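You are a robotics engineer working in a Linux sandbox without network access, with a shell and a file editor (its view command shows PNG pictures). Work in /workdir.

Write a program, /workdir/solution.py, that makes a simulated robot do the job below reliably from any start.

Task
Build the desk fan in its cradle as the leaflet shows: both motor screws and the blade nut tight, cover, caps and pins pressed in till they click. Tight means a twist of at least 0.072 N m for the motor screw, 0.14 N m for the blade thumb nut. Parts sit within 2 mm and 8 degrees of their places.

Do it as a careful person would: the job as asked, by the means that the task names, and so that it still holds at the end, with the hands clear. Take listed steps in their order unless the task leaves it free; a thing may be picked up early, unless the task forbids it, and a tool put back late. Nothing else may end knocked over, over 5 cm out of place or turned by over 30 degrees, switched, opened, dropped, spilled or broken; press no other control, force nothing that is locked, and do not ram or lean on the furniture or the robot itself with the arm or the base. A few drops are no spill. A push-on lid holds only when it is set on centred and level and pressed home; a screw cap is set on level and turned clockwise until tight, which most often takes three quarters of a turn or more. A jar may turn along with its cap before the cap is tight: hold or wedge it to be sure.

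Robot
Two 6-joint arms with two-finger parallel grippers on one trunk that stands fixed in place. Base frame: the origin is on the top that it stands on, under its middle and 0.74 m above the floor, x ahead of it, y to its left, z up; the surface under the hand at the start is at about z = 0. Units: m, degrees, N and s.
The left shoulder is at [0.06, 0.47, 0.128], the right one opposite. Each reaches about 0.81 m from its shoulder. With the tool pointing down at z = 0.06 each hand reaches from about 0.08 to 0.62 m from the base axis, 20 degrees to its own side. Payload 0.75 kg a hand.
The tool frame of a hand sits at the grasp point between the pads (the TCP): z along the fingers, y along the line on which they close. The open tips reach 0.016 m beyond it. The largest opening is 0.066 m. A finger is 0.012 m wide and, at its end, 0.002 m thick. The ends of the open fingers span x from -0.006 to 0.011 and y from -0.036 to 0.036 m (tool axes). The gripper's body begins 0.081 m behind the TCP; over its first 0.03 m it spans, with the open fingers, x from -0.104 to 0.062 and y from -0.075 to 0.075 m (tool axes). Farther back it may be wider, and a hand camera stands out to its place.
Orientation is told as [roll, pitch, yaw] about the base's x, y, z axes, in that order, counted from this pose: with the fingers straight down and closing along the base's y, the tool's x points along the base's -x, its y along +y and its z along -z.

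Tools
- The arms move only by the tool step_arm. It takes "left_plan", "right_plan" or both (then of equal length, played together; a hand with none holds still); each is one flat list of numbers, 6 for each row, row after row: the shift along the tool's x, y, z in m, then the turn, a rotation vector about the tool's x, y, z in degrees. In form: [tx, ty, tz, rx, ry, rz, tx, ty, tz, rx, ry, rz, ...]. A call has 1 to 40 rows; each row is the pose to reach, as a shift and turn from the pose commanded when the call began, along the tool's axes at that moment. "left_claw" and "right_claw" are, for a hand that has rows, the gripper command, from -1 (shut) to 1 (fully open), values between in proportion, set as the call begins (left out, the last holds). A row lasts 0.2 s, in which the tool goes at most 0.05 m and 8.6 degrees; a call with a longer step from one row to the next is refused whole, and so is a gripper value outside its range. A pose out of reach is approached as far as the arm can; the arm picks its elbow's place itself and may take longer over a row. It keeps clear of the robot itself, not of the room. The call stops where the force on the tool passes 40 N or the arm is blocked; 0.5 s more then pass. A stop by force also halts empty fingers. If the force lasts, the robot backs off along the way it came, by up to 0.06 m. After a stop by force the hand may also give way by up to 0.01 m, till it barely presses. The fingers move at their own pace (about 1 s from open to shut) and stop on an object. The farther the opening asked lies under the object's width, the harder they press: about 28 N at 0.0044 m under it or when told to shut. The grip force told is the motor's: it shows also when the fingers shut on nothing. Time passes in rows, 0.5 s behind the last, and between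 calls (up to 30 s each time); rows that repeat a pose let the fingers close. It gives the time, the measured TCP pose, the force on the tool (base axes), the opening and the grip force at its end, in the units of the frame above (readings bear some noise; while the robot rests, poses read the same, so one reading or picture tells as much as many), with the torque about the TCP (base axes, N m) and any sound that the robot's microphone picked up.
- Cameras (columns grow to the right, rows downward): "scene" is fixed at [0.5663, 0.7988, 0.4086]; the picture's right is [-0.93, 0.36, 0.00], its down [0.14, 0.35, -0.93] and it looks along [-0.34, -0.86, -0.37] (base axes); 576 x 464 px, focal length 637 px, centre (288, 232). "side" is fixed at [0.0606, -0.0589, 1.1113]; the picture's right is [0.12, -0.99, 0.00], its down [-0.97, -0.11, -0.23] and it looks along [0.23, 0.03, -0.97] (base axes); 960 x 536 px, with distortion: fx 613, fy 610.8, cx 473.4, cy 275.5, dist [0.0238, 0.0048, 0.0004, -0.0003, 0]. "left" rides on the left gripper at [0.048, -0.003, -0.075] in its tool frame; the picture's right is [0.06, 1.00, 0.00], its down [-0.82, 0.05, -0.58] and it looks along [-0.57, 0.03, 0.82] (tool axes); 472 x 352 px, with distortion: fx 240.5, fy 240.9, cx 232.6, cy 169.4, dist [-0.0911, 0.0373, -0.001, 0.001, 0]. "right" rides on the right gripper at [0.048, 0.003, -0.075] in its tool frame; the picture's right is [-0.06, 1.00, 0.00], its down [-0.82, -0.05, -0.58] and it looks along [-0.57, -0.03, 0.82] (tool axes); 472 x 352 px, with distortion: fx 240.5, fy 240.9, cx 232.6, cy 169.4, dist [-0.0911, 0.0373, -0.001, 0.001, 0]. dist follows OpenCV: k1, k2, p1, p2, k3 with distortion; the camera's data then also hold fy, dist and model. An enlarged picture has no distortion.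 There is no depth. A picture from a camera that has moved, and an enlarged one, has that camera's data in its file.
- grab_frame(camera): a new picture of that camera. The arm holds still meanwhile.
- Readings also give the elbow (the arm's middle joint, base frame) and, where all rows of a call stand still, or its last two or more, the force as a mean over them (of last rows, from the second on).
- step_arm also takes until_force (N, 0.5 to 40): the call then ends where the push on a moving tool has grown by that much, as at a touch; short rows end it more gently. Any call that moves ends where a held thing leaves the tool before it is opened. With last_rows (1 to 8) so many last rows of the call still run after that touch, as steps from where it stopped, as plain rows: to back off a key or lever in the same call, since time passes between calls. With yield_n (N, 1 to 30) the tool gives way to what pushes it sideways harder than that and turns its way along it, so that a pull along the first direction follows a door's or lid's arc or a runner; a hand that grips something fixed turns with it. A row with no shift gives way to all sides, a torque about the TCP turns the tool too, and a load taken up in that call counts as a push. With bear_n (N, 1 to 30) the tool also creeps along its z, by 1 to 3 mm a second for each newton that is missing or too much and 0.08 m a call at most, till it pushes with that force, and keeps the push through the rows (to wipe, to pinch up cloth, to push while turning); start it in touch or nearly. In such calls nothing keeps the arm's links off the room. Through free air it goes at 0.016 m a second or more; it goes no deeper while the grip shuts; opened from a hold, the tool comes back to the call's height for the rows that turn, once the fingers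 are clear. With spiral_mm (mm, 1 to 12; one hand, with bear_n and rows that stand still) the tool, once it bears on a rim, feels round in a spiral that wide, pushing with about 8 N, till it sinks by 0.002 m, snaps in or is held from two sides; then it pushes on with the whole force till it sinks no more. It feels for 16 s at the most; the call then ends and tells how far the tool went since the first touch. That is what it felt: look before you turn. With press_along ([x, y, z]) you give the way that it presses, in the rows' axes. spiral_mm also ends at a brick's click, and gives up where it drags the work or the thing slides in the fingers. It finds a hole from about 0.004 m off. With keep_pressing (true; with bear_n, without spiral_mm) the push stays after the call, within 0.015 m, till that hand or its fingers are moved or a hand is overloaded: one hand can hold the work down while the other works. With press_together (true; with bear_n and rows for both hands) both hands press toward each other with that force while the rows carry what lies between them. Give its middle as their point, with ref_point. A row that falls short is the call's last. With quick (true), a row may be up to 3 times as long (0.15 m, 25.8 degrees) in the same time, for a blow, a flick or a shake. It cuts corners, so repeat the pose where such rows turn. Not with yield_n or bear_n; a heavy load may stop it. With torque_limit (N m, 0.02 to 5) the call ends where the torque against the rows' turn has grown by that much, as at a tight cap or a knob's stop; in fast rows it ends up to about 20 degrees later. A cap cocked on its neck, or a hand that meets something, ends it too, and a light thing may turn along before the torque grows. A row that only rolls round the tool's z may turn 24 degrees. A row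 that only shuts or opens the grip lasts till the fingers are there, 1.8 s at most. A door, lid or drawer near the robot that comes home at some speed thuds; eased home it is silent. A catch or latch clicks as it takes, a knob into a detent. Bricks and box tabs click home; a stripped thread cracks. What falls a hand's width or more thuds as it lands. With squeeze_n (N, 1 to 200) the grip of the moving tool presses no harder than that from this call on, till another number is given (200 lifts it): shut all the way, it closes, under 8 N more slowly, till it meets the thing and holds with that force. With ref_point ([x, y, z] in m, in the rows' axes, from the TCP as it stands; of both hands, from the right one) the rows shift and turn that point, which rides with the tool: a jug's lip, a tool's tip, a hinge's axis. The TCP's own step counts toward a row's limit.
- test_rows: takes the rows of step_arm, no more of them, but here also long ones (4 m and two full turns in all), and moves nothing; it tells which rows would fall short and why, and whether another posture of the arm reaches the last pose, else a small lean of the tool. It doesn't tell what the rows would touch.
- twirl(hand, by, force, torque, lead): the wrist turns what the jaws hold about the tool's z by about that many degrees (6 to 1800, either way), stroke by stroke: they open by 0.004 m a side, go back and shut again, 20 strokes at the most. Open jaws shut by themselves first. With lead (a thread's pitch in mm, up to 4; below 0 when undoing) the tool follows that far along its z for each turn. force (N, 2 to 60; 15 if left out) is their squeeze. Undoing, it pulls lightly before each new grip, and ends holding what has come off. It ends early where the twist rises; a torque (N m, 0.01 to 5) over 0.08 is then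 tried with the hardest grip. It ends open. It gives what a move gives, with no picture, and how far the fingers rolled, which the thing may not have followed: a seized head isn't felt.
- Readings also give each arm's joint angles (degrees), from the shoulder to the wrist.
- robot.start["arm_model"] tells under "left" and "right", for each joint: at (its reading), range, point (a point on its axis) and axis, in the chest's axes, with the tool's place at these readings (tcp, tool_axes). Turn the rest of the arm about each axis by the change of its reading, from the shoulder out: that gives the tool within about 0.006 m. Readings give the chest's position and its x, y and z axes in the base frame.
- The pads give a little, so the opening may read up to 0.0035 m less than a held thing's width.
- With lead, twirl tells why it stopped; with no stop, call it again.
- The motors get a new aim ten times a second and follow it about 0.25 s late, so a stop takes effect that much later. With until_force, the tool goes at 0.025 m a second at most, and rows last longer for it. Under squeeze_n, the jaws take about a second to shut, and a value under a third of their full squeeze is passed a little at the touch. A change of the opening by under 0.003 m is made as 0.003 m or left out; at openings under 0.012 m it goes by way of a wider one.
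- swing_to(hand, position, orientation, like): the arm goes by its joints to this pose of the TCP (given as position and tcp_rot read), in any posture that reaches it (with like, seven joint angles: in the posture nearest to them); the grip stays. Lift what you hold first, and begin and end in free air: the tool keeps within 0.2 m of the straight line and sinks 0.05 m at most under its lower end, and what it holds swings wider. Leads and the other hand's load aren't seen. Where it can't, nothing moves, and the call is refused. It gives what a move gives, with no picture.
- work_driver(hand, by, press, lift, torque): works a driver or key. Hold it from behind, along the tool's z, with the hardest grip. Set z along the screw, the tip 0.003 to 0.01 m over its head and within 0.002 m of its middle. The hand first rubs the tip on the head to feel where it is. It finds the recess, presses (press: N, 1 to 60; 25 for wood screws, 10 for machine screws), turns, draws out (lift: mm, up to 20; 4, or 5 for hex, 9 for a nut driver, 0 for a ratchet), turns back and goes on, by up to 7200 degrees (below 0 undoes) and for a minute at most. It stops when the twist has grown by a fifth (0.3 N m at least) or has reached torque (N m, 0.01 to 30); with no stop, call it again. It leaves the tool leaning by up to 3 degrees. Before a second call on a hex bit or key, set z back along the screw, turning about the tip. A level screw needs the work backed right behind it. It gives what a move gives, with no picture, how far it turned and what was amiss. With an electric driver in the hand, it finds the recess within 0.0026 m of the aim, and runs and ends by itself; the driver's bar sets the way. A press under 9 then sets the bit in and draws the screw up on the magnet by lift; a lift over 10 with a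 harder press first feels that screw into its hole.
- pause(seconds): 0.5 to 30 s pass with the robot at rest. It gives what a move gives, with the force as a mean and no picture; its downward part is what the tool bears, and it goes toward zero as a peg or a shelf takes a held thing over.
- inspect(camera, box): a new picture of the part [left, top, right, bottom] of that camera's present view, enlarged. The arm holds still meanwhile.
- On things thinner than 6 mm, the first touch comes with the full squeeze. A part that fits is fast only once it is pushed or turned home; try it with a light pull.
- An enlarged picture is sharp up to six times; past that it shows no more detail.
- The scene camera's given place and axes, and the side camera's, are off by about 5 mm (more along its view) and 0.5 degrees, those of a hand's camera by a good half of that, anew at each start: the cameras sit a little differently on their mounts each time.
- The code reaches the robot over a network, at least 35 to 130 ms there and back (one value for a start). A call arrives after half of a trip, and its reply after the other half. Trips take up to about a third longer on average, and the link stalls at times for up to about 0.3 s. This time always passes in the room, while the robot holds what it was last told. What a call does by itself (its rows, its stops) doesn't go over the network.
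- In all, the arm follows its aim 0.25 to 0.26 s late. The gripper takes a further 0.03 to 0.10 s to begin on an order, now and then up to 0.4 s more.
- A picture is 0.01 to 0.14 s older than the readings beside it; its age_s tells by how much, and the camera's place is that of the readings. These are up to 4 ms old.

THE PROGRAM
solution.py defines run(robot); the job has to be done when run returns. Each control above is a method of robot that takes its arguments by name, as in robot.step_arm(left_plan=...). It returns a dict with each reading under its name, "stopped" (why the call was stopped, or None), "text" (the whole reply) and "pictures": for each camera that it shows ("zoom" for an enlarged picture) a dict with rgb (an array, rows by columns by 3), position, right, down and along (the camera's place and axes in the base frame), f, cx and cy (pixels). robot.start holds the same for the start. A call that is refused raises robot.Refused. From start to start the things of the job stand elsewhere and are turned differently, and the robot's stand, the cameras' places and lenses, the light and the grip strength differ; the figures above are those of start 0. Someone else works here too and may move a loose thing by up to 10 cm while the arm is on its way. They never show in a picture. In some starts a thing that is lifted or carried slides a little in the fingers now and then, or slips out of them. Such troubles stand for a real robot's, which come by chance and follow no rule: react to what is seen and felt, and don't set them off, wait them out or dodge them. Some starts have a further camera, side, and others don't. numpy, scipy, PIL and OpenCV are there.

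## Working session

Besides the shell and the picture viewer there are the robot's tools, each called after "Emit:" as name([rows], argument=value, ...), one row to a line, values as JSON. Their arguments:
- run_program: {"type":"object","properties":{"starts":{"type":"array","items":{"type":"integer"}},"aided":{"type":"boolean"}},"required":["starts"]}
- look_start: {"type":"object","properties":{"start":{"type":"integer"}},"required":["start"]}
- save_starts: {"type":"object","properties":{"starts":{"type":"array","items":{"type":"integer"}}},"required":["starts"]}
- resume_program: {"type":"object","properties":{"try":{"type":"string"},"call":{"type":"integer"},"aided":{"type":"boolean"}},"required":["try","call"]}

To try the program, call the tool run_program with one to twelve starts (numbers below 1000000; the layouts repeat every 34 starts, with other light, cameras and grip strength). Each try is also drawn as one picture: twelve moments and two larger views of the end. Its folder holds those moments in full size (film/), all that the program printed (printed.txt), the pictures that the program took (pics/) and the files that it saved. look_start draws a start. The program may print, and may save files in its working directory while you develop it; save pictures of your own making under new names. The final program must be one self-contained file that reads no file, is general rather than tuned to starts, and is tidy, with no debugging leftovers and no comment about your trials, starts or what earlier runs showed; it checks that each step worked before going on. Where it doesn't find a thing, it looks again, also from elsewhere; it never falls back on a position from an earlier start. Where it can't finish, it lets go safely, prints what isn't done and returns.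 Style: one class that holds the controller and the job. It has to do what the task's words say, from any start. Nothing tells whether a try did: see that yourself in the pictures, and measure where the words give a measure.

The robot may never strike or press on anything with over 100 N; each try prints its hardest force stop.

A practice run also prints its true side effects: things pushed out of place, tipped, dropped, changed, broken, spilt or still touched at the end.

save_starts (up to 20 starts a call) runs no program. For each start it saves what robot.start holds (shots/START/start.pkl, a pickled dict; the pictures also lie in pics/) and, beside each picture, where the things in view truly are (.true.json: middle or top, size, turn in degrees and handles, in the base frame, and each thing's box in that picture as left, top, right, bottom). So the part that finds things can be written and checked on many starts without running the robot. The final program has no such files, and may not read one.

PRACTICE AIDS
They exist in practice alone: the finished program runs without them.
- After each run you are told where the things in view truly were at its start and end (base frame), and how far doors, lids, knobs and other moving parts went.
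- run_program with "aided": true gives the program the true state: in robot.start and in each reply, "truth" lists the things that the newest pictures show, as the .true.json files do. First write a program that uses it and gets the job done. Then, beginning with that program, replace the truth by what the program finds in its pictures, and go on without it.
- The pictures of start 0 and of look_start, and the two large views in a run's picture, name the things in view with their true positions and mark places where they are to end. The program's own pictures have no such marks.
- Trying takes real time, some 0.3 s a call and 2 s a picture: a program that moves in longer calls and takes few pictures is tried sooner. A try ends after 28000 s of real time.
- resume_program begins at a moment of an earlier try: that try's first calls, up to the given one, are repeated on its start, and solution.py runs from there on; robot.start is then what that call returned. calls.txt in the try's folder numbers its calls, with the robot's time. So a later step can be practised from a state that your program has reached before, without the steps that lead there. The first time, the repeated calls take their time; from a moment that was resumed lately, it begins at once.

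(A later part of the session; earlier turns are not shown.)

```bash
cd /workdir; cat src/*.py
```

```text
"""Builds the desk fan in its cradle, in the order of the leaflet.

The arms' readings are too rough for the fits, so every grasp and every
insertion is steered by the hand cameras: edge models of the parts are fitted
to enlarged pictures, which gives the pose of the target and of the held part
relative to the fingers.

Poses are 4 x 4 matrices in metres. Part drawings are in millimetres.
"""
import itertools
from types import SimpleNamespace

import cv2
import numpy as np
from scipy.spatial.transform import Rotation

MM = 1e-3
HANDS = ("left", "right")
DOWN = np.diag([-1.0, 1.0, -1.0, 1.0])


# ---------------------------------------------------------------- geometry

def shift(x=0.0, y=0.0, z=0.0):
    pose = np.eye(4)
    pose[:3, 3] = x, y, z
    return pose


def turn(x=0.0, y=0.0, z=0.0):
    """The turn by a rotation vector in degrees."""
    return motion(np.radians([0, 0, 0, x, y, z]))


def motion(step):
    """The pose of a shift (m) and a rotation vector (rad)."""
    pose = shift(*step[:3])
    pose[:3, :3] = cv2.Rodrigues(np.array(step[3:], float))[0]
    return pose


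def step_of(pose):
    return np.r_[pose[:3, 3], Rotation.from_matrix(pose[:3, :3]).as_rotvec()]


def inverse(pose):
    back = np.eye(4)
    back[:3, :3] = pose[:3, :3].T
    back[:3, 3] = -pose[:3, :3].T @ pose[:3, 3]
    return back


def apply(pose, points):
    return np.asarray(points) @ pose[:3, :3].T + pose[:3, 3]


def norm(vectors):
    return np.linalg.norm(vectors, axis=-1)


def unit(vectors):
    return vectors / np.maximum(norm(vectors), 1e-12)[..., None]


def heading(pose):
    return np.degrees(np.arctan2(pose[1, 0], pose[0, 0]))


def tilt(pose):
    return np.degrees(np.arccos(np.clip(pose[2, 2], -1, 1)))


def lying(x, y, yaw=0.0, z=0.0):
    return shift(x, y, z) @ turn(z=yaw)


def raised(pose, height):
    return shift(z=height) @ pose


# ------------------------------------------------------------ part drawings
# A tint is the mix of red, green and blue in which a face stands out from
# what lies beyond its edge.

LIGHT, DARK = (0.3, 0.4, 0.3), (-0.3, -0.4, -0.3)
GREEN, ORANGE, TEAL = (-1, 1, 0), (0.7, -0.35, -0.35), (-1, 0.5, 0.5)
BRASS, ROSY, BLUE = (0.7, 0.3, -1), (1, 0, 0), (-0.7, -0.3, 1)
ANY = (0, 0, 0)


def disc(r, x=0.0, y=0.0):
    a = np.linspace(0, 2 * np.pi, 72, endpoint=False)
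    return np.c_[x + r * np.cos(a), y + r * np.sin(a)]


def oblong(x0, x1, y0, y1, r=0.0):
    x0, x1, y0, y1 = min(x0, x1), max(x0, x1), min(y0, y1), max(y0, y1)
    arcs = np.split(disc(r), 4)
    corners = [(x1 - r, y1 - r), (x0 + r, y1 - r), (x0 + r, y0 + r), (x1 - r, y0 + r)]
    return np.vstack([np.vstack([arcs[i], arcs[(i + 1) % 4][:1]]) + c for i, c in enumerate(corners)])


def drawing(step, faces=(), tubes=(), lines=()):
    """An edge model with a relief map that tells what the part hides.

    faces: (height, tint, outline, holes...), seen from above; no tint, no edges.
    tubes: (start, end, start radius, end radius, tint), seen by their outlines.
    lines: (tint, points...), with the face on their left.
    """
    lines = list(lines)
    for z, tint, outline, *holes in faces:
        if tint is not None:
            for loop in [outline] + [hole[::-1] for hole in holes]:
                lines.append((tint, *np.c_[np.vstack([loop, loop[:1]]), np.full(len(loop) + 1, z)]))
    points, tangents, tints = [np.zeros((0, 3))], [np.zeros((0, 3))], []
    for tint, *path in lines:
        path = np.array(path, float)
        run = np.r_[0, np.cumsum(norm(np.diff(path, axis=0)))]
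        count = max(int(round(run[-1] / step)), 2)
        at = (np.arange(count) + 0.5) * run[-1] / count
        piece = np.searchsorted(run, at) - 1
        along = unit(path[piece + 1] - path[piece])
        points.append(path[piece] + along * (at - run[piece])[:, None])
        tangents.append(along)
        tints += [tint] * count
    relief = np.full((800, 800), -np.inf, np.float32)
    for z, _, *loops in sorted(faces, key=lambda face: face[0]):
        mask = np.zeros(relief.shape, np.uint8)
        cv2.fillPoly(mask, [np.round((loop * 2 + 400) * 16).astype(np.int32) for loop in loops], 1, shift=4)
        relief[cv2.erode(mask, np.ones((3, 3), np.uint8)) > 0] = z * MM
    tubes = [(np.array(a) * MM, np.array(b) * MM, ra * MM, rb * MM, tint) for a, b, ra, rb, tint in tubes]
    points = np.vstack(points) * MM
    return SimpleNamespace(points=points, tangents=np.vstack(tangents), tints=np.array(tints, float).reshape(-1, 3),
                           tubes=tubes, relief=relief, step=step * MM, top=max(float(relief.max()), 0.0))


def post(r, z0, z1, tint, x=0.0, y=0.0):
    return (x, y, z0), (x, y, z1), r, r, tint


# A finger as a wedge of half spaces (x, y from the pad outward, z | limit), a little oversize.
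FINGER_WEDGE = np.array([[1, 0, 0.39, 0.0158], [-1, 0, 0.39, 0.0100], [0, -1, -0.09, -0.0002],
                         [0, 1, 0.42, 0.0100], [0, 1, 0, 0.028], [1, 0, 0, 0.032], [0, 0, 1, 0.0172]])


class FanBuilder:
    # ---------------------------------------------------------- edge fitting

    @staticmethod
    def project(picture, points):
        """Pixels and depths of points that are given in the tool frame."""
        seen = apply(picture.from_tool, points)
        depth = np.maximum(seen[..., 2], 1e-3)
        return seen[..., :2] / depth[..., None] * picture.f + picture.centre, depth

    @staticmethod
    def hides(model, points, eye):
        """Whether the model stands between the eye and each point (all in its frame)."""
        way = unit(eye - points)
        rise = np.maximum(way[:, 2], 0.05)
        near = np.maximum(-points[:, 2] / rise, 1.2 * MM)
        far = np.minimum((model.top - points[:, 2]) / rise, norm(eye - points))
        run = near[:, None] + np.maximum(far - near, 0)[:, None] * np.linspace(0, 1, 48) ** 1.5
        probes = points[:, None] + way[:, None] * run[..., None]
        cells = np.clip(np.round(probes[..., :2] / MM * 2 + 400).astype(int), 0, 799)
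        return (model.relief[cells[..., 1], cells[..., 0]] > probes[..., 2] + 0.3 * MM).any(1)

    @staticmethod
    def behind_fingers(picture, points):
        """Whether a finger stands between the camera and each point (tool frame)."""
        eye = inverse(picture.from_tool)[:3, 3]
        hidden = np.zeros(len(points), bool)
        for side in (1, -1):
            flip, offset = np.array([1, side, 1]), np.array([0, picture.width / 2, 0])
            at_eye = FINGER_WEDGE[:, :3] @ (eye * flip - offset) - FINGER_WEDGE[:, 3]
            at_point = (points * flip - offset) @ FINGER_WEDGE[:, :3].T - FINGER_WEDGE[:, 3]
            slope = at_point - at_eye
            cut = -at_eye / np.where(np.abs(slope) < 1e-12, 1e-12, slope)
            enter = np.where(slope < 0, cut, 0).max(1)
            leave = np.where(slope >= 0, cut, 1).min(1)
            hidden |= np.maximum(enter, 0) < np.minimum(leave, 1)
        return hidden

    def edges(self, model, pose, picture, screens=()):
        """The model's edge points that the picture can show, with tangents and tints."""
        eye = inverse(picture.from_tool @ pose)[:3, 3]
        points, tangents, tints = [model.points], [model.tangents], [model.tints]
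        for a, b, ra, rb, tint in model.tubes:
            axis = unit(b - a)
            across = eye - a - axis * ((eye - a) @ axis)
            lean = (ra + (rb - ra) * ((eye - a) @ axis) / norm(b - a)) / max(norm(across), 1e-6)
            if abs(lean) < 0.9:
                count = max(int(norm(b - a) / model.step), 2)
                share = ((np.arange(count) + 0.5) / count)[:, None]
                for side in (1, -1):
                    out = unit(across) * lean + side * np.cross(axis, unit(across)) * np.sqrt(1 - lean ** 2)
                    start, end = a + out * ra, b + out * rb
                    points.append(start + (end - start) * share)
                    tangents.append(np.tile(side * unit(end - start), (count, 1)))
                    tints.append(np.tile(tint, (count, 1)))
        points, tangents, tints = np.vstack(points), np.vstack(tangents), np.vstack(tints)
        pixels, depth = self.project(picture, apply(pose, points))
        shown = (pixels > 4).all(1) & (pixels < np.array(picture.image.shape[1::-1]) - 5).all(1) & (depth > 0.02)
        points, tangents, tints = points[shown], tangents[shown], tints[shown]
        shown = ~self.hides(model, points, eye)
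        if picture.width is not None:
            shown &= ~self.behind_fingers(picture, apply(pose, points))
        for other, place in screens:
            into = inverse(place) @ pose
            shown &= ~self.hides(other, apply(into, points), apply(into, eye))
        return points[shown], tangents[shown], tints[shown]

    def outline(self, picture, pose, points, tangents):
        """Pixels, outward normals and pixels per metre of edge points."""
        pixels, depth = self.project(picture, apply(pose, points))
        along = unit(self.project(picture, apply(pose, points + tangents * 1e-4))[0] - pixels)
        return pixels, np.c_[-along[:, 1], along[:, 0]], picture.f / depth

    @staticmethod
    def match(picture, pixels, normals, tints, reach):
        """For each edge point the offset (px) and contrast of the best edge within its reach (px)."""
        span = int(np.clip(np.ceil(reach.max()), 2, 40)) + 2
        offsets = np.arange(-span, span + 1)
        along = np.c_[normals[:, 1], -normals[:, 0]]
        line = pixels[:, None] + normals[:, None] * offsets[:, None]
        profile = 0
        for aside in (-1.5, 0, 1.5):
            at = (line + aside * along[:, None]).astype(np.float32)
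            profile = profile + cv2.remap(picture.image, at, None, cv2.INTER_LINEAR,
                                          borderMode=cv2.BORDER_REPLICATE) / 3
        fall = profile[:, :-2] - profile[:, 2:]
        fall = np.where(tints.any(1)[:, None], np.einsum("nkc,nc->nk", fall, tints), norm(fall) * 0.6)
        before, here, after = fall[:, :-2], fall[:, 1:-1], fall[:, 2:]
        offsets = offsets[2:-2]
        peak = (here > before) & (here >= after) & (np.abs(offsets) <= reach[:, None] + 1)
        strong = np.maximum(np.where(peak, here, 0).max(1, keepdims=True), 1e-6)
        merit = np.where(peak, np.minimum(here / strong, 0.6), 0) * np.exp(-(offsets / reach[:, None]) ** 2)
        rows, best = np.arange(len(pixels)), merit.argmax(1)
        a, b, c = before[rows, best], here[rows, best], after[rows, best]
        fine = np.clip((a - c) / np.minimum(2 * (a - 2 * b + c), -1e-6), -0.5, 0.5)
        return offsets[best] + fine, np.where(merit[rows, best] > 0, b, 0)

    def fit(self, model, pictures, guess, slack, reach, screens=(), prior=None):
        """Fits the model's pose (tool frame) to the pictures.

        slack: how far (mm, degrees; the model's axes) it may lie from the prior pose.
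        reach: how far (mm) from the guess its edges are sought at first.
        The result tells the share of the edges that were found, and how sure the pose is.
        """
        pose, prior = guess, guess if prior is None else prior
        stiffness = 1 / (np.array(slack, float) * np.r_[[MM] * 3, [np.pi / 180] * 3]) ** 2
        result = SimpleNamespace(pose=guess, share=0.0, count=0, spread=np.full(6, np.inf), grip=np.zeros((6, 6)))
        reaches = [reach] + [r for r in (4.0, 2.5, 1.5, 1.0) if r < reach] + [0.7, 0.6]
        for number, reach in enumerate(reaches):
            if number in (0, 2):
                sets = [(p, *self.edges(model, pose, p, screens)) for p in pictures]
                sets = [s for s in sets if len(s[1])]
            if not sets:
                return result
            rows, misses, contrasts, noises = [], [], [], []
            for picture, points, tangents, tints in sets:
                pixels, normals, scale = self.outline(picture, pose, points, tangents)
                offset, contrast = self.match(picture, pixels, normals, tints, np.maximum(reach * MM * scale, 1.5))
                to_camera = picture.from_tool @ pose
                seen = apply(to_camera, points)
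                pull = np.c_[normals, -(normals * seen[:, :2]).sum(1) / seen[:, 2]] @ to_camera[:3, :3]
                rows.append(np.c_[pull, np.cross(points, pull)])
                misses.append(offset / scale)
                contrasts.append(contrast)
                noises.append(np.hypot(0.25 / scale, 0.08 * MM))
            rows, misses, contrasts, noises = (np.concatenate(x) for x in (rows, misses, contrasts, noises))
            trust = np.clip((contrasts - 1.0) / 4.0, 0, 1)
            away, change = step_of(inverse(prior) @ pose), np.zeros(6)
            for limit in (1.2, 0.8, 0.6, 0.45):
                limit = np.maximum(limit * reach * MM, 4 * noises)
                weight = trust * np.clip(1 - ((misses - rows @ change) / limit) ** 2, 0, 1) ** 2 / (3 * noises) ** 2
                grip = rows.T @ (rows * weight[:, None])
                change = np.linalg.solve(grip + np.diag(stiffness), rows.T @ (weight * misses) - stiffness * away)
            pose = pose @ motion(change)
        found = trust * (np.abs(misses - rows @ change) < 3 * noises)
        return SimpleNamespace(pose=pose, share=found.mean(), count=found.sum(), grip=grip,
                               spread=np.sqrt(np.diag(np.linalg.inv(grip + np.diag(stiffness)))))

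    def search(self, model, picture, guess, radius, yaws, grain, keep=3, screens=()):
        """The best few poses among the guess shifted in its plane (mm) and turned about its z."""
        blur = max(0.55 * grain * MM * picture.f / self.project(picture, guess[:3, 3])[1], 0.6)
        shrink = min(1.0, 1.2 / blur)
        image = cv2.resize(picture.image, None, fx=shrink, fy=shrink, interpolation=cv2.INTER_AREA)
        image = cv2.GaussianBlur(image, (0, 0), blur * shrink)
        slopes = np.concatenate([cv2.Sobel(image, cv2.CV_32F, 1, 0), cv2.Sobel(image, cv2.CV_32F, 0, 1)], 2) / 4
        slopes[[0, -1]] = slopes[:, [0, -1]] = 0
        side = np.arange(-int(radius / grain), int(radius / grain) + 1) * grain * MM
        grid = np.array([(x, y) for x in side for y in side if np.hypot(x, y) <= radius * MM + 1e-9])
        found = []
        for yaw in yaws:
            pose = guess @ turn(z=yaw)
            if not found or abs(yaw - listed) > 20:
                listed, edges = yaw, self.edges(model, pose, picture, screens)
                points, tangents, tints = (x[::max(len(edges[0]) // 90, 1)] for x in edges)
            if len(points) < 8:
                continue
            pixels, normals, _ = self.outline(picture, pose, points, tangents)
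            moved = apply(pose, points)[None] + (grid @ guess[:3, :2].T)[:, None]
            at = np.round((self.project(picture, moved)[0] + 0.5) * shrink - 0.5).astype(int)
            slope = slopes[np.clip(at[..., 1], 0, len(image) - 1), np.clip(at[..., 0], 0, image.shape[1] - 1)]
            fall = -(slope[..., :3] * normals[:, :1] + slope[..., 3:] * normals[:, 1:])
            fall = np.where(tints.any(1), (fall * tints).sum(2), norm(fall) * 0.6)
            score = (fall / (np.abs(fall) + 4)).mean(1)
            found.append((score.max(), guess @ lying(*grid[score.argmax()], yaw)))
        best = []
        for score, pose in sorted(found, key=lambda item: -item[0]):
            if all(norm(apply(pose, points) - apply(other, points)).max() > 4 * grain * MM for other in best):
                best.append(pose)
            if len(best) == keep:
                break
        return best
```

```bash
cd /workdir; cat dev/lib.py dev/off.py dev/meas.py dev/mont.py; cat solution.py; cat /tmp/t1.py /tmp/t2.py /tmp/t3.py
```

```text
import numpy as np, cv2, pickle, os
from scipy.spatial.transform import Rotation as Rot
R0=np.diag([-1.,1,-1])
def T(R=None,p=None):
    M=np.eye(4)
    if R is not None: M[:3,:3]=R
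    if p is not None: M[:3,3]=p
    return M
def rv(v): return Rot.from_rotvec(v).as_matrix()
def Rz(d): return rv([0,0,np.radians(d)])
def Ry(d): return rv([0,np.radians(d),0])
def Rx(d): return rv([np.radians(d),0,0])
def rot(rpy): return Rot.from_euler('xyz',rpy,degrees=True).as_matrix()@R0
def rpy(R): return Rot.from_matrix(R@R0).as_euler('xyz',degrees=True)
def inv(M): return T(M[:3,:3].T,-M[:3,:3].T@M[:3,3])
def down(p,yaw=0,pitch=0): return T(Rz(yaw)@Ry(pitch)@R0,p)
def camT(c):
    R=np.array([c['right'],c['down'],c['along']]).T
    u,_,v=np.linalg.svd(R); return T(u@v,c['position'])
class Bot:
    def __init__(s,robot):
        s.robot=robot; s.r=robot.start; s.cams=dict(robot.start['pictures'])
        s.cmd={h:s.pose(h) for h in('left','right')}
    def pose(s,h): return T(rot(s.r[h+'_tcp_rot']),s.r[h+'_position'])
    def swing(s,h,M):
        s.r=s.robot.swing_to(hand=h,position=list(map(float,M[:3,3])),orientation=list(map(float,rpy(M[:3,:3])))); s.cmd[h]=M.copy()
    def go(s,h,M,claw=None,step=0.04,**kw):
        D=inv(s.cmd[h])@M; t=D[:3,3]; w=np.degrees(Rot.from_matrix(D[:3,:3]).as_rotvec())
        n=int(max(1,np.ceil(np.linalg.norm(t)/step),np.ceil(np.linalg.norm(w)/8)))
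        rows=[float(x) for i in range(1,n+1) for x in np.r_[t,w]*i/n]
        a={h+'_plan':rows}
        if claw is not None: a[h+'_claw']=claw
        s.r=s.robot.step_arm(**a,**kw); s.cmd[h]=M.copy()
        if s.r['stopped']:
            print('STOP',s.r['stopped']); s.cmd[h]=s.pose(h)
        return s.r
    def zoom(s,cam,box):
        return s.robot.inspect(camera=cam,box=[float(x) for x in box])['pictures']['zoom']
    def mosaic(s,cam,box,z):
        H,W=s.cams[cam]['rgb'].shape[:2]
        w,h=W/z,H/z
        nx=int(np.ceil((box[2]-box[0])/(w*.92))); ny=int(np.ceil((box[3]-box[1])/(h*.92)))
        xs=np.linspace(box[0],box[2]-w,nx) if nx>1 else [(box[0]+box[2]-w)/2]
        ys=np.linspace(box[1],box[3]-h,ny) if ny>1 else [(box[1]+box[3]-h)/2]
        ts=[s.zoom(cam,[max(0,x),max(0,y),min(W,x+w),min(H,y+h)]) for y in ys for x in xs]
        return stitch(ts)
def stitch(ts):
    f=np.median([t['f'] for t in ts])
    lo=np.min([[-t['cx']/t['f'],-t['cy']/t['f']] for t in ts],0)*f
    hi=np.max([[(t['rgb'].shape[1]-t['cx'])/t['f'],(t['rgb'].shape[0]-t['cy'])/t['f']] for t in ts],0)*f
    W,H=(hi-lo).astype(int); out=np.zeros((H,W,3),np.float32); ws=np.zeros((H,W,1),np.float32)
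    for t in ts:
        k=f/t['f']; A=np.array([[k,0,-k*t['cx']-lo[0]+(k-1)/2],[0,k,-k*t['cy']-lo[1]+(k-1)/2]])
        h,w=t['rgb'].shape[:2]
        wt=np.outer(np.minimum(np.arange(h),np.arange(h)[::-1]),np.minimum(np.arange(w),np.arange(w)[::-1])).astype(np.float32)
        wt=cv2.warpAffine(wt,A,(W,H))[...,None]
        out+=wt*cv2.warpAffine(t['rgb'].astype(np.float32),A,(W,H),flags=cv2.INTER_CUBIC,borderMode=cv2.BORDER_REPLICATE); ws+=wt
    c={k:ts[0][k] for k in('position','right','down','along')}
    c.update(rgb=np.clip(out/np.maximum(ws,1e-6),0,255).astype(np.uint8),f=f,cx=-lo[0],cy=-lo[1])
    return c
def project(c,P):
    M=camT(c); X=(np.atleast_2d(P)-M[:3,3])@M[:3,:3]
    x=X[:,:2]/X[:,2:]
    if 'dist' in c:
        k1,k2,p1,p2,k3=c['dist']; r2=(x**2).sum(1,keepdims=True); x=x*(1+k1*r2+k2*r2*r2)
    return x*[c['f'],c.get('fy',c['f'])]+[c['cx'],c['cy']]
def save(name,c,**extra):
    c=dict(c,**extra); pickle.dump(c,open(f'/workdir/data/{name}.pkl','wb')); cv2.imwrite(f'/workdir/data/{name}.png',c['rgb'][:,:,::-1])
def load(name): return pickle.load(open(f'/workdir/data/{name}.pkl','rb'))
"""offline helpers"""
import sys,pickle,numpy as np,cv2,glob
sys.path.insert(0,'/workdir/dev')
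from mont import mont
import lib
def build():
    return ''.join(open(f).read() for f in sorted(glob.glob('/workdir/src/*.py')))
exec(compile(build(),'fan','exec'),globals())
np.set_printoptions(precision=3,suppress=True,linewidth=160)
B=FanBuilder.__new__(FanBuilder)
def pic(c,width=None,smooth=0.7):
    """a saved camera dict as a picture whose 'tool' frame is the base frame as read"""
    return SimpleNamespace(image=cv2.GaussianBlur(c['rgb'].astype(np.float32),(0,0),smooth),f=c['f'],centre=np.array([c['cx'],c['cy']])-0.5,from_tool=inverse(lib.camT(c)),width=width)
def overlay(p,items,scale=1,gain=1.0,crop=None,screens=()):
    im=cv2.resize(np.clip(p.image*gain,0,255).astype(np.uint8)[:,:,::-1],None,fx=scale,fy=scale,interpolation=cv2.INTER_CUBIC).copy(); al=[]
    for m,X in items:
        P,D,W=B.edges(m,X,p,screens)
        if not len(P): continue
        u,n,s=B.outline(p,X,P,D); o,c=B.match(p,u,n,W,np.maximum(0.7e-3*s,1.5)); al.append(u)
        for a,oo,cc,ss in zip(u,o,c,s):
            ok=cc>2.5 and abs(oo)<3*np.hypot(.25,.08e-3*ss)
            cv2.circle(im,tuple(np.round(((a+.5)*scale-.5)*16).astype(int)),14,(255,0,255) if ok else (0,0,255) if cc>2.5 else (0,255,255),-1,cv2.LINE_AA,4)
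    if crop is not None and al:
        u=np.vstack(al)*scale; lo=np.maximum(u.min(0)-crop,0).astype(int); hi=(u.max(0)+crop).astype(int); im=im[lo[1]:hi[1],lo[0]:hi[0]]
    return im.copy()
def refine(fn,par,free,views,reach=(1.5,1.0,0.7,0.5,0.5),slack=(30,30,30,8,8,8),sig=2.0):
    """views: list of [pictures, pose]; fits the parameters named in free together with the poses"""
    par=dict(par); p0=np.array([par[k] for k in free],float)
    for rc in reach:
        m=fn(**par); ms=[fn(**dict(par,**{k:par[k]+1e-3})) for k in free]
        H=np.eye(len(free))/sig**2; g=(p0-[par[k] for k in free])/sig**2
        for v in views:
            r=B.fit(m,v[0],v[1],slack,rc); v[1]=r.pose; v[2:]=[r]
            A=[];b=[];w=[]
            for p in v[0]:
                P,D,W=B.edges(m,v[1],p)
                if not len(P): continue
                u,n,s=B.outline(p,v[1],P,D); o,c=B.match(p,u,n,W,np.maximum(rc*1e-3*s,1.5))
                cols=[]
                from scipy.spatial import cKDTree
                for m2 in ms:
                    P2,_,_=B.edges(m2,v[1],p); d,i=cKDTree(P2).query(P)
                    u2=B.project(p,apply(v[1],P2[i]))[0]; cols.append(np.where(d<2e-5,((u2-u)*n).sum(1)/s*1e6,0))
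                for k in range(6):
                    e=np.zeros(6); e[k]=1e-6; u2=B.project(p,apply(v[1]@motion(e),P))[0]; cols.append(((u2-u)*n).sum(1)/s*1e6)
                A.append(np.array(cols).T); b.append(o/s*1e3); nz=np.hypot(.25/s*1e3,.08)
                w.append(np.clip((c-1)/4,0,1)*np.clip(1-(o/s*1e3/np.maximum(rc,4*nz))**2,0,1)**2/(3*nz)**2)
            if not A: continue
            A=np.vstack(A);b=np.concatenate(b);w=np.concatenate(w); N=A.T@(A*w[:,None]); r=A.T@(w*b); k=len(free)
            N[k:,k:]+=np.diag(1/(np.array(slack)*np.r_[1,1,1,[17.45]*3])**2)
            S=N[:k,k:]@np.linalg.inv(N[k:,k:]); H+=N[:k,:k]-S@N[k:,:k]; g=g+r[:k]-S@r[k:]
        d=np.linalg.solve(H,g)
        for k,x in zip(free,d): par[k]+=float(x)
    sd=np.sqrt(np.diag(np.linalg.inv(H)))
    print(', '.join(f'{k}={par[k]:.2f}({s:.2f})' for k,s in zip(free,sd)),'| share',[round(float(v[2].share),2) for v in views])
    return par
import inspect as _i
def defaults(fn): return {k:v.default for k,v in _i.signature(fn).parameters.items()}
def handpic(c,mount,width):
    p=pic(c,width); p.from_tool=inverse(mount); p.tool=lib.camT(c)@inverse(mount); return p
from lib import *
def rect(c,X,z,xr,yr,s=0.15,grid=10,gain=1.0):
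    """top view of plane z (mm) of frame X; picture right = +x, up = +y"""
    xs=np.arange(xr[0],xr[1],s); ys=np.arange(yr[1],yr[0],-s)
    G=np.stack(np.meshgrid(xs,ys),-1); P=np.concatenate([G,np.full(G.shape[:2]+(1,),z)],-1).reshape(-1,3)/1000
    u=project(c,P@X[:3,:3].T+X[:3,3]).reshape(len(ys),len(xs),2).astype(np.float32)-0.5
    im=cv2.remap(c['rgb'],u[...,0],u[...,1],cv2.INTER_CUBIC)[:,:,::-1]
    im=np.clip(im*gain,0,255).astype(np.uint8).copy(); o=im.copy()
    if grid:
        for x in np.arange(np.ceil(xr[0]/grid)*grid,xr[1],grid):
            i=int(round((x-xr[0])/s)); cv2.line(o,(i,0),(i,len(ys)),(0,0,255),1); cv2.putText(im,'%g'%x,(i+2,12),0,0.4,(0,255,255)); cv2.putText(o,'%g'%x,(i+2,12),0,0.4,(0,255,255))
        for y in np.arange(np.ceil(yr[0]/grid)*grid,yr[1],grid):
            i=int(round((yr[1]-y)/s)); cv2.line(o,(0,i),(len(xs),i),(0,0,255),1); cv2.putText(im,'%g'%y,(2,i-2),0,0.4,(0,255,255)); cv2.putText(o,'%g'%y,(2,i-2),0,0.4,(0,255,255))
    return cv2.addWeighted(im,0.7,o,0.3,0)
def backproject(c,u,z):
    M=camT(c); d=M[:3,:3]@np.array([(u[0]-c['cx'])/c['f'],(u[1]-c['cy'])/c['f'],1]); return M[:3,3]+d*(z-M[2,3])/d[2]
def ray(c,u):
    x=np.array([(u[0]-c['cx'])/c['f'],(u[1]-c['cy'])/c.get('fy',c['f'])])
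    if 'dist' in c:
        y=x.copy()
        for _ in range(8): r2=y@y; y=x/(1+c['dist'][0]*r2+c['dist'][1]*r2*r2)
        x=y
    M=camT(c); d=M[:3,:3]@np.r_[x,1]; return M[:3,3],d/np.linalg.norm(d)
def bp(c,u,z):
    o,d=ray(c,u); return o+d*(z-o[2])/d[2]
def tri(*obs):
    A=np.zeros((3,3)); b=np.zeros(3)
    for c,u in obs:
        o,d=ray(c,u); M=np.eye(3)-np.outer(d,d); A+=M; b+=M@o
    return np.linalg.solve(A,b)
def start(s): return pickle.load(open(f'/workdir/shots/{s}/start.pkl','rb'))
import sys,cv2,numpy as np
def mont(files,out,cols=3,size=520,labels=None,gain=1.0):
    ims=[]
    for i,f in enumerate(files):
        a=cv2.imread(f) if isinstance(f,str) else f
        k=size/max(a.shape[:2]); a=cv2.resize(a,None,fx=k,fy=k,interpolation=cv2.INTER_AREA if k<1 else cv2.INTER_CUBIC)
        a=np.clip(a*gain,0,255).astype(np.uint8)
        cv2.putText(a,labels[i] if labels else (f.split('/')[-1][:-4] if isinstance(f,str) else str(i)),(4,16),0,0.5,(0,255,255),1); ims.append(a)
    h=max(a.shape[0] for a in ims); w=max(a.shape[1] for a in ims)
    rows=-(-len(ims)//cols); m=np.zeros((rows*h,cols*w,3),np.uint8)
    for i,a in enumerate(ims): m[i//cols*h:i//cols*h+a.shape[0],i%cols*w:i%cols*w+a.shape[1]]=a
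    cv2.imwrite(out,m)
if __name__=='__main__': mont(sys.argv[4:],sys.argv[1],int(sys.argv[2]),int(sys.argv[3]))
import sys,os; sys.path.insert(0,'/workdir/dev')
from lib import *
def run(robot):
    b=Bot(robot); S=int(os.getcwd().split('start')[-1]); rng=np.random.default_rng(S)
    scr=[t for t in robot.start['truth'] if t['name']=='motor screw']
    off={0:(0,0),3:(-.05,0),4:(0,.05),17:(-.05,.05),5:(0,0),9:(0,0)}[S]
    Cc=np.array([0.3175+off[0],-0.045+off[1],0.006]); out=[]
    Cm={h:inv(b.pose(h))@camT(b.cams[h]) for h in('left','right')}
    park={'left':down([0.25,0.25,0.28],-45),'right':down([0.36,-0.3,0.25],30)}
    for h in park: b.go(h,park[h])
    for h,sy in(('left',.47),('right',-.47)):
        n=0
        while n<26:
            P=Cc+[rng.uniform(-.02,.05),rng.uniform(-.04,.04),0]
            az=np.degrees(np.arctan2(P[1]-sy,P[0]-.06))
            R=Rz(az)@Ry(rng.uniform(-35,15))@Rx(rng.uniform(-20,20))@Rz(rng.uniform(-110,110))@R0
            ray=Cm[h][:3,:3]@np.array([0,-0.28,1]); ray/=np.linalg.norm(ray)
            p=P-R@(Cm[h][:3,3]+ray*rng.uniform(.2,.33)); w=p-R[:,2]*.2; d4=p+R@[-.11,0,-.11]
            if np.linalg.norm(w-[.06,sy,.128])>.59 or p[2]<.09 or d4[2]<.1 or (R@ray)[2]>-.7 or max(d4[0],p[0])>.5+off[0] or np.hypot(*d4[:2])<.12: continue
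            n+=1
            b.go(h,T(R,p)); 
            out.append(dict(h=h,cmd=T(R,p),r={k:v for k,v in b.r.items() if k.startswith(h)},c=b.zoom(h,[0,0,472,352]),z=b.zoom(h,[150,20,150+157,20+117]) if n%3==0 else None))
            if n%6==0:
                b.go(h,T(R,p+[0,0,.015])); b.go(h,T(R,p))
                out.append(dict(h=h,cmd=T(R,p),r={k:v for k,v in b.r.items() if k.startswith(h)},c=b.zoom(h,[0,0,472,352]),z=None))
        b.go(h,down([0.3+off[0],-0.045+off[1]+(.06 if h=='left' else -.06),0.09],0))
        for claw in (1,0,-.7,1):
            b.go(h,b.cmd[h],claw=claw); b.r=robot.pause(seconds=1)
            save(f'f{S}_{h}_{claw}',b.zoom(h,[106,70,366,264]),tcp=b.pose(h),w=b.r[h+'_width'],mount=Cm[h])
        b.go(h,T(b.cmd[h][:3,:3],b.cmd[h][:3,3]+[0,0,.1])); b.go(h,park[h])
    pickle.dump(dict(out=out,Cc=Cc,Cm=Cm),open(f'/workdir/data/cal{S}.pkl','wb'))
import sys; sys.path.insert(0,'/workdir/dev')
from off import *
import time
def housing(ix=67,iy=96,d0=-38,d1=-41,pr=7.5,ph=3.8,pz=47,pp=58,so=65,si=63,sz=41,to=16.5,ti=14.7,tz=15,mo=6,mi=3.2,mz=22,mx=26,fz=36,bx=36,by=-68.5,bp=16,br=4,bz=40,rc=6,top=47,bot=0,ry=13,rz=40):
    f=[(top,LIGHT,oblong(-70,70,-99,99,rc),oblong(-ix,ix,d0,iy,1),oblong(-ix,ix,-iy,d1,1)),(bot,GREEN,oblong(-70,70,-99,99,rc)),
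       (sz,LIGHT,disc(so,0,29),disc(si,0,29)),(tz,LIGHT,disc(to,0,29),disc(ti,0,29)),(fz,None,oblong(-69,69,-98,-39))]
    f+=[(pz,LIGHT,disc(pr,x*pp,29+y*pp),disc(ph,x*pp,29+y*pp)) for x in(1,-1) for y in(1,-1)]
    f+=[(mz,LIGHT,disc(mo,x*mx,29),disc(mi,x*mx,29)) for x in(1,-1)]
    f+=[(bz,LIGHT,disc(br,bx+x*bp,by)) for x in(1,-1)]
    return drawing(1.5,f)
import inspect
def defaults(fn): return {k:v.default for k,v in inspect.signature(fn).parameters.items()}
if __name__=='__main__':
    m=housing(); views=[]
    for n in('mid','hous_a','hous_b','drv'):
        p=pic(lib.load(n)); t=time.time()
        g=B.search(m,p,lying(.263,.192,101),24,range(-6,7,2),2.0); t1=time.time()
        rs=[B.fit(m,[p],x,(20,20,20,4,4,4),6) for x in g]; r=max(rs,key=lambda r:r.share)
        print(n,[round(x.share,2) for x in rs],r.pose[:3,3],heading(r.pose),tilt(r.pose),t1-t,time.time()-t1); views.append([[p],r.pose])
    par=defaults(housing)
    par=refine(housing,par,[k for k in par if k not in('fz','ry','rz','top','rc')],views,reach=(3,2,1.5,1,.7,.5))
    m=housing(**par)
    mont([overlay(v[0][0],[(m,v[1])],crop=20) for v in views],'/workdir/v/a.png',2,850)
import sys; sys.path.insert(0,'/workdir/dev')
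from off import *
def cradle(px=80,py=112,pz=6,ix=70.4,iy=99.4,t=7.5,ch=3.5,zt=22,zc=15,ex=39.5,ey=68,rx=132.5,rw=16,rl=117.5,rz=6,r=7,zp=30,rh=3.5,sp=40):
    f=[(pz,LIGHT,oblong(-px,px,-py,py)),(rz,LIGHT,oblong(rx-rw,rx+rw,-rl,rl))]; tubes=[]
    for a in(1,-1):
        for b in(1,-1):
            def ell(g):
                L=np.array([(ix+t,ey),(ix+t,iy+t),(ex,iy+t),(ex,iy+g),(ix+g,iy+g),(ix+g,ey)])*(a,b); return L[::a*b]
            f+=[(pz,DARK,ell(0)),(zc,None,ell(0)),(zt,DARK,ell(ch))]
    for y in np.arange(-2.5,3)*sp:
        f.append((zp,None,disc(r,rx,y))); f.append((rz,DARK,disc(r,rx,y))); tubes.append(post(r,rz,zp,DARK,rx,y))
    return drawing(2.5,f,tubes)
def find(m,p,X0,rng=3):
    best=None
    for rx,ry in [(0,0),(3,0),(-3,0),(0,3),(0,-3),(3,3),(-3,3),(3,-3),(-3,-3)]:
        X=turn(rx,ry,0)@X0
        for g in B.search(m,p,X,20,(-6,-4,-2,0,2,4,6),2.5,keep=1):
            r=B.fit(m,[p],g,(20,20,20,5,5,5),7); r=B.fit(m,[p],r.pose,(20,20,20,5,5,5),3)
            if best is None or r.count>best.count: best=r
    return best
if __name__=='__main__':
    m=cradle(); views=[]
    D=pickle.load(open('/workdir/data/cal0.pkl','rb'))
    for o in D['out'][::4]:
        p=handpic(o['c'],D['Cm'][o['h']],.066); X0=inverse(p.tool)@shift(*D['Cc'][:2])
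        r=find(m,p,X0); views.append([[p],r.pose]); print(o['h'],round(r.share,2),int(r.count),np.degrees(step_of(r.pose@inverse(X0))[3:]),step_of(r.pose@inverse(X0))[:3]*1000)
    p=pic(lib.load('mid')); r=find(m,p,shift(.3235,-.0475)); views.append([[p],r.pose])
    par=defaults(cradle)
    par=refine(cradle,par,[k for k in par if k not in('zc','rh','pz','sp')],views,reach=(3,2,1.5,1,.7,.5))
    m=cradle(**par)
    mont([overlay(v[0][0],[(m,v[1])],scale=2,crop=20) for v in views[1:13:3]],'/workdir/v/a.png',2,700)
import sys; sys.path.insert(0,'/workdir/dev'); sys.path.insert(0,'/tmp')
from off import *
from t2 import find
def cradle(px=79.5,py=111.5,pz=8,ix=70.7,iy=99.7,t=7.2,zt=23.5,zc=17,ex=40,ey=68,rx=133,rw=15.9,rl=117.8,rz=6,r=6.9,zp=30,sp=40,rb=6):
    f=[(pz,LIGHT,oblong(-px,px,-py,py)),(rz,LIGHT,oblong(rx-rw,rx+rw,-rl,rl))]; tubes=[]; lines=[]
    for a in(1,-1):
        for b in(1,-1):
            L=(np.array([(ix+t,ey),(ix+t,iy+t),(ex,iy+t),(ex,iy),(ix,iy),(ix,ey)])*(a,b))
            f+=[(pz,DARK,L[::a*b]),(zc,None,L)]
            lines.append((DARK,*np.c_[L[:3],[zt]*3][::a*b]))
    for y in np.arange(-2.5,3)*sp:
        f.append((zp,None,disc(r,rx,y))); f.append((rb,DARK,disc(r,rx,y))); tubes.append(post(r,rz,zp,DARK,rx,y))
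    return drawing(2.5,f,tubes,lines)
if __name__=='__main__':
  m=cradle(); res={}; views=[]
  for S in map(int,sys.argv[1:]):
    D=pickle.load(open(f'/workdir/data/cal{S}.pkl','rb')); L=[]
    for o in D['out']:
        p=handpic(o['c'],D['Cm'][o['h']],.066); X0=inverse(p.tool)@shift(*D['Cc'][:2])
        r=find(m,p,X0); L.append(dict(h=o['h'],tool=p.tool,X=r.pose,grip=r.grip,share=r.share,count=r.count,r=o['r'],cmd=o['cmd'],Cc=D['Cc']))
        if r.share>.7: views.append([[p],r.pose])
        if o['z'] is not None and r.share>.7:
            z=handpic(o['z'],D['Cm'][o['h']],.066); P,Dd,W=B.edges(m,r.pose,z)
            if len(P)>80:
                u,n,s=B.outline(z,r.pose,P,Dd); of,c=B.match(z,u,n,W,np.full(len(P),3.)); k=(c>6)&(abs(of)<2.5)
                L[-1]['zoff']=np.linalg.lstsq(n[k],of[k],rcond=None)[0]
    print(S,np.round([x['share'] for x in L],2)); print('zoom offset px',np.median([x['zoff'] for x in L if 'zoff' in x],0))
    pickle.dump(L,open(f'/workdir/data/calfit{S}.pkl','wb'))
  par=defaults(cradle); refine(cradle,par,[k for k in par if k not in('zc','pz','sp','zp')],views[::3],reach=(1.5,1,.7,.5))
```

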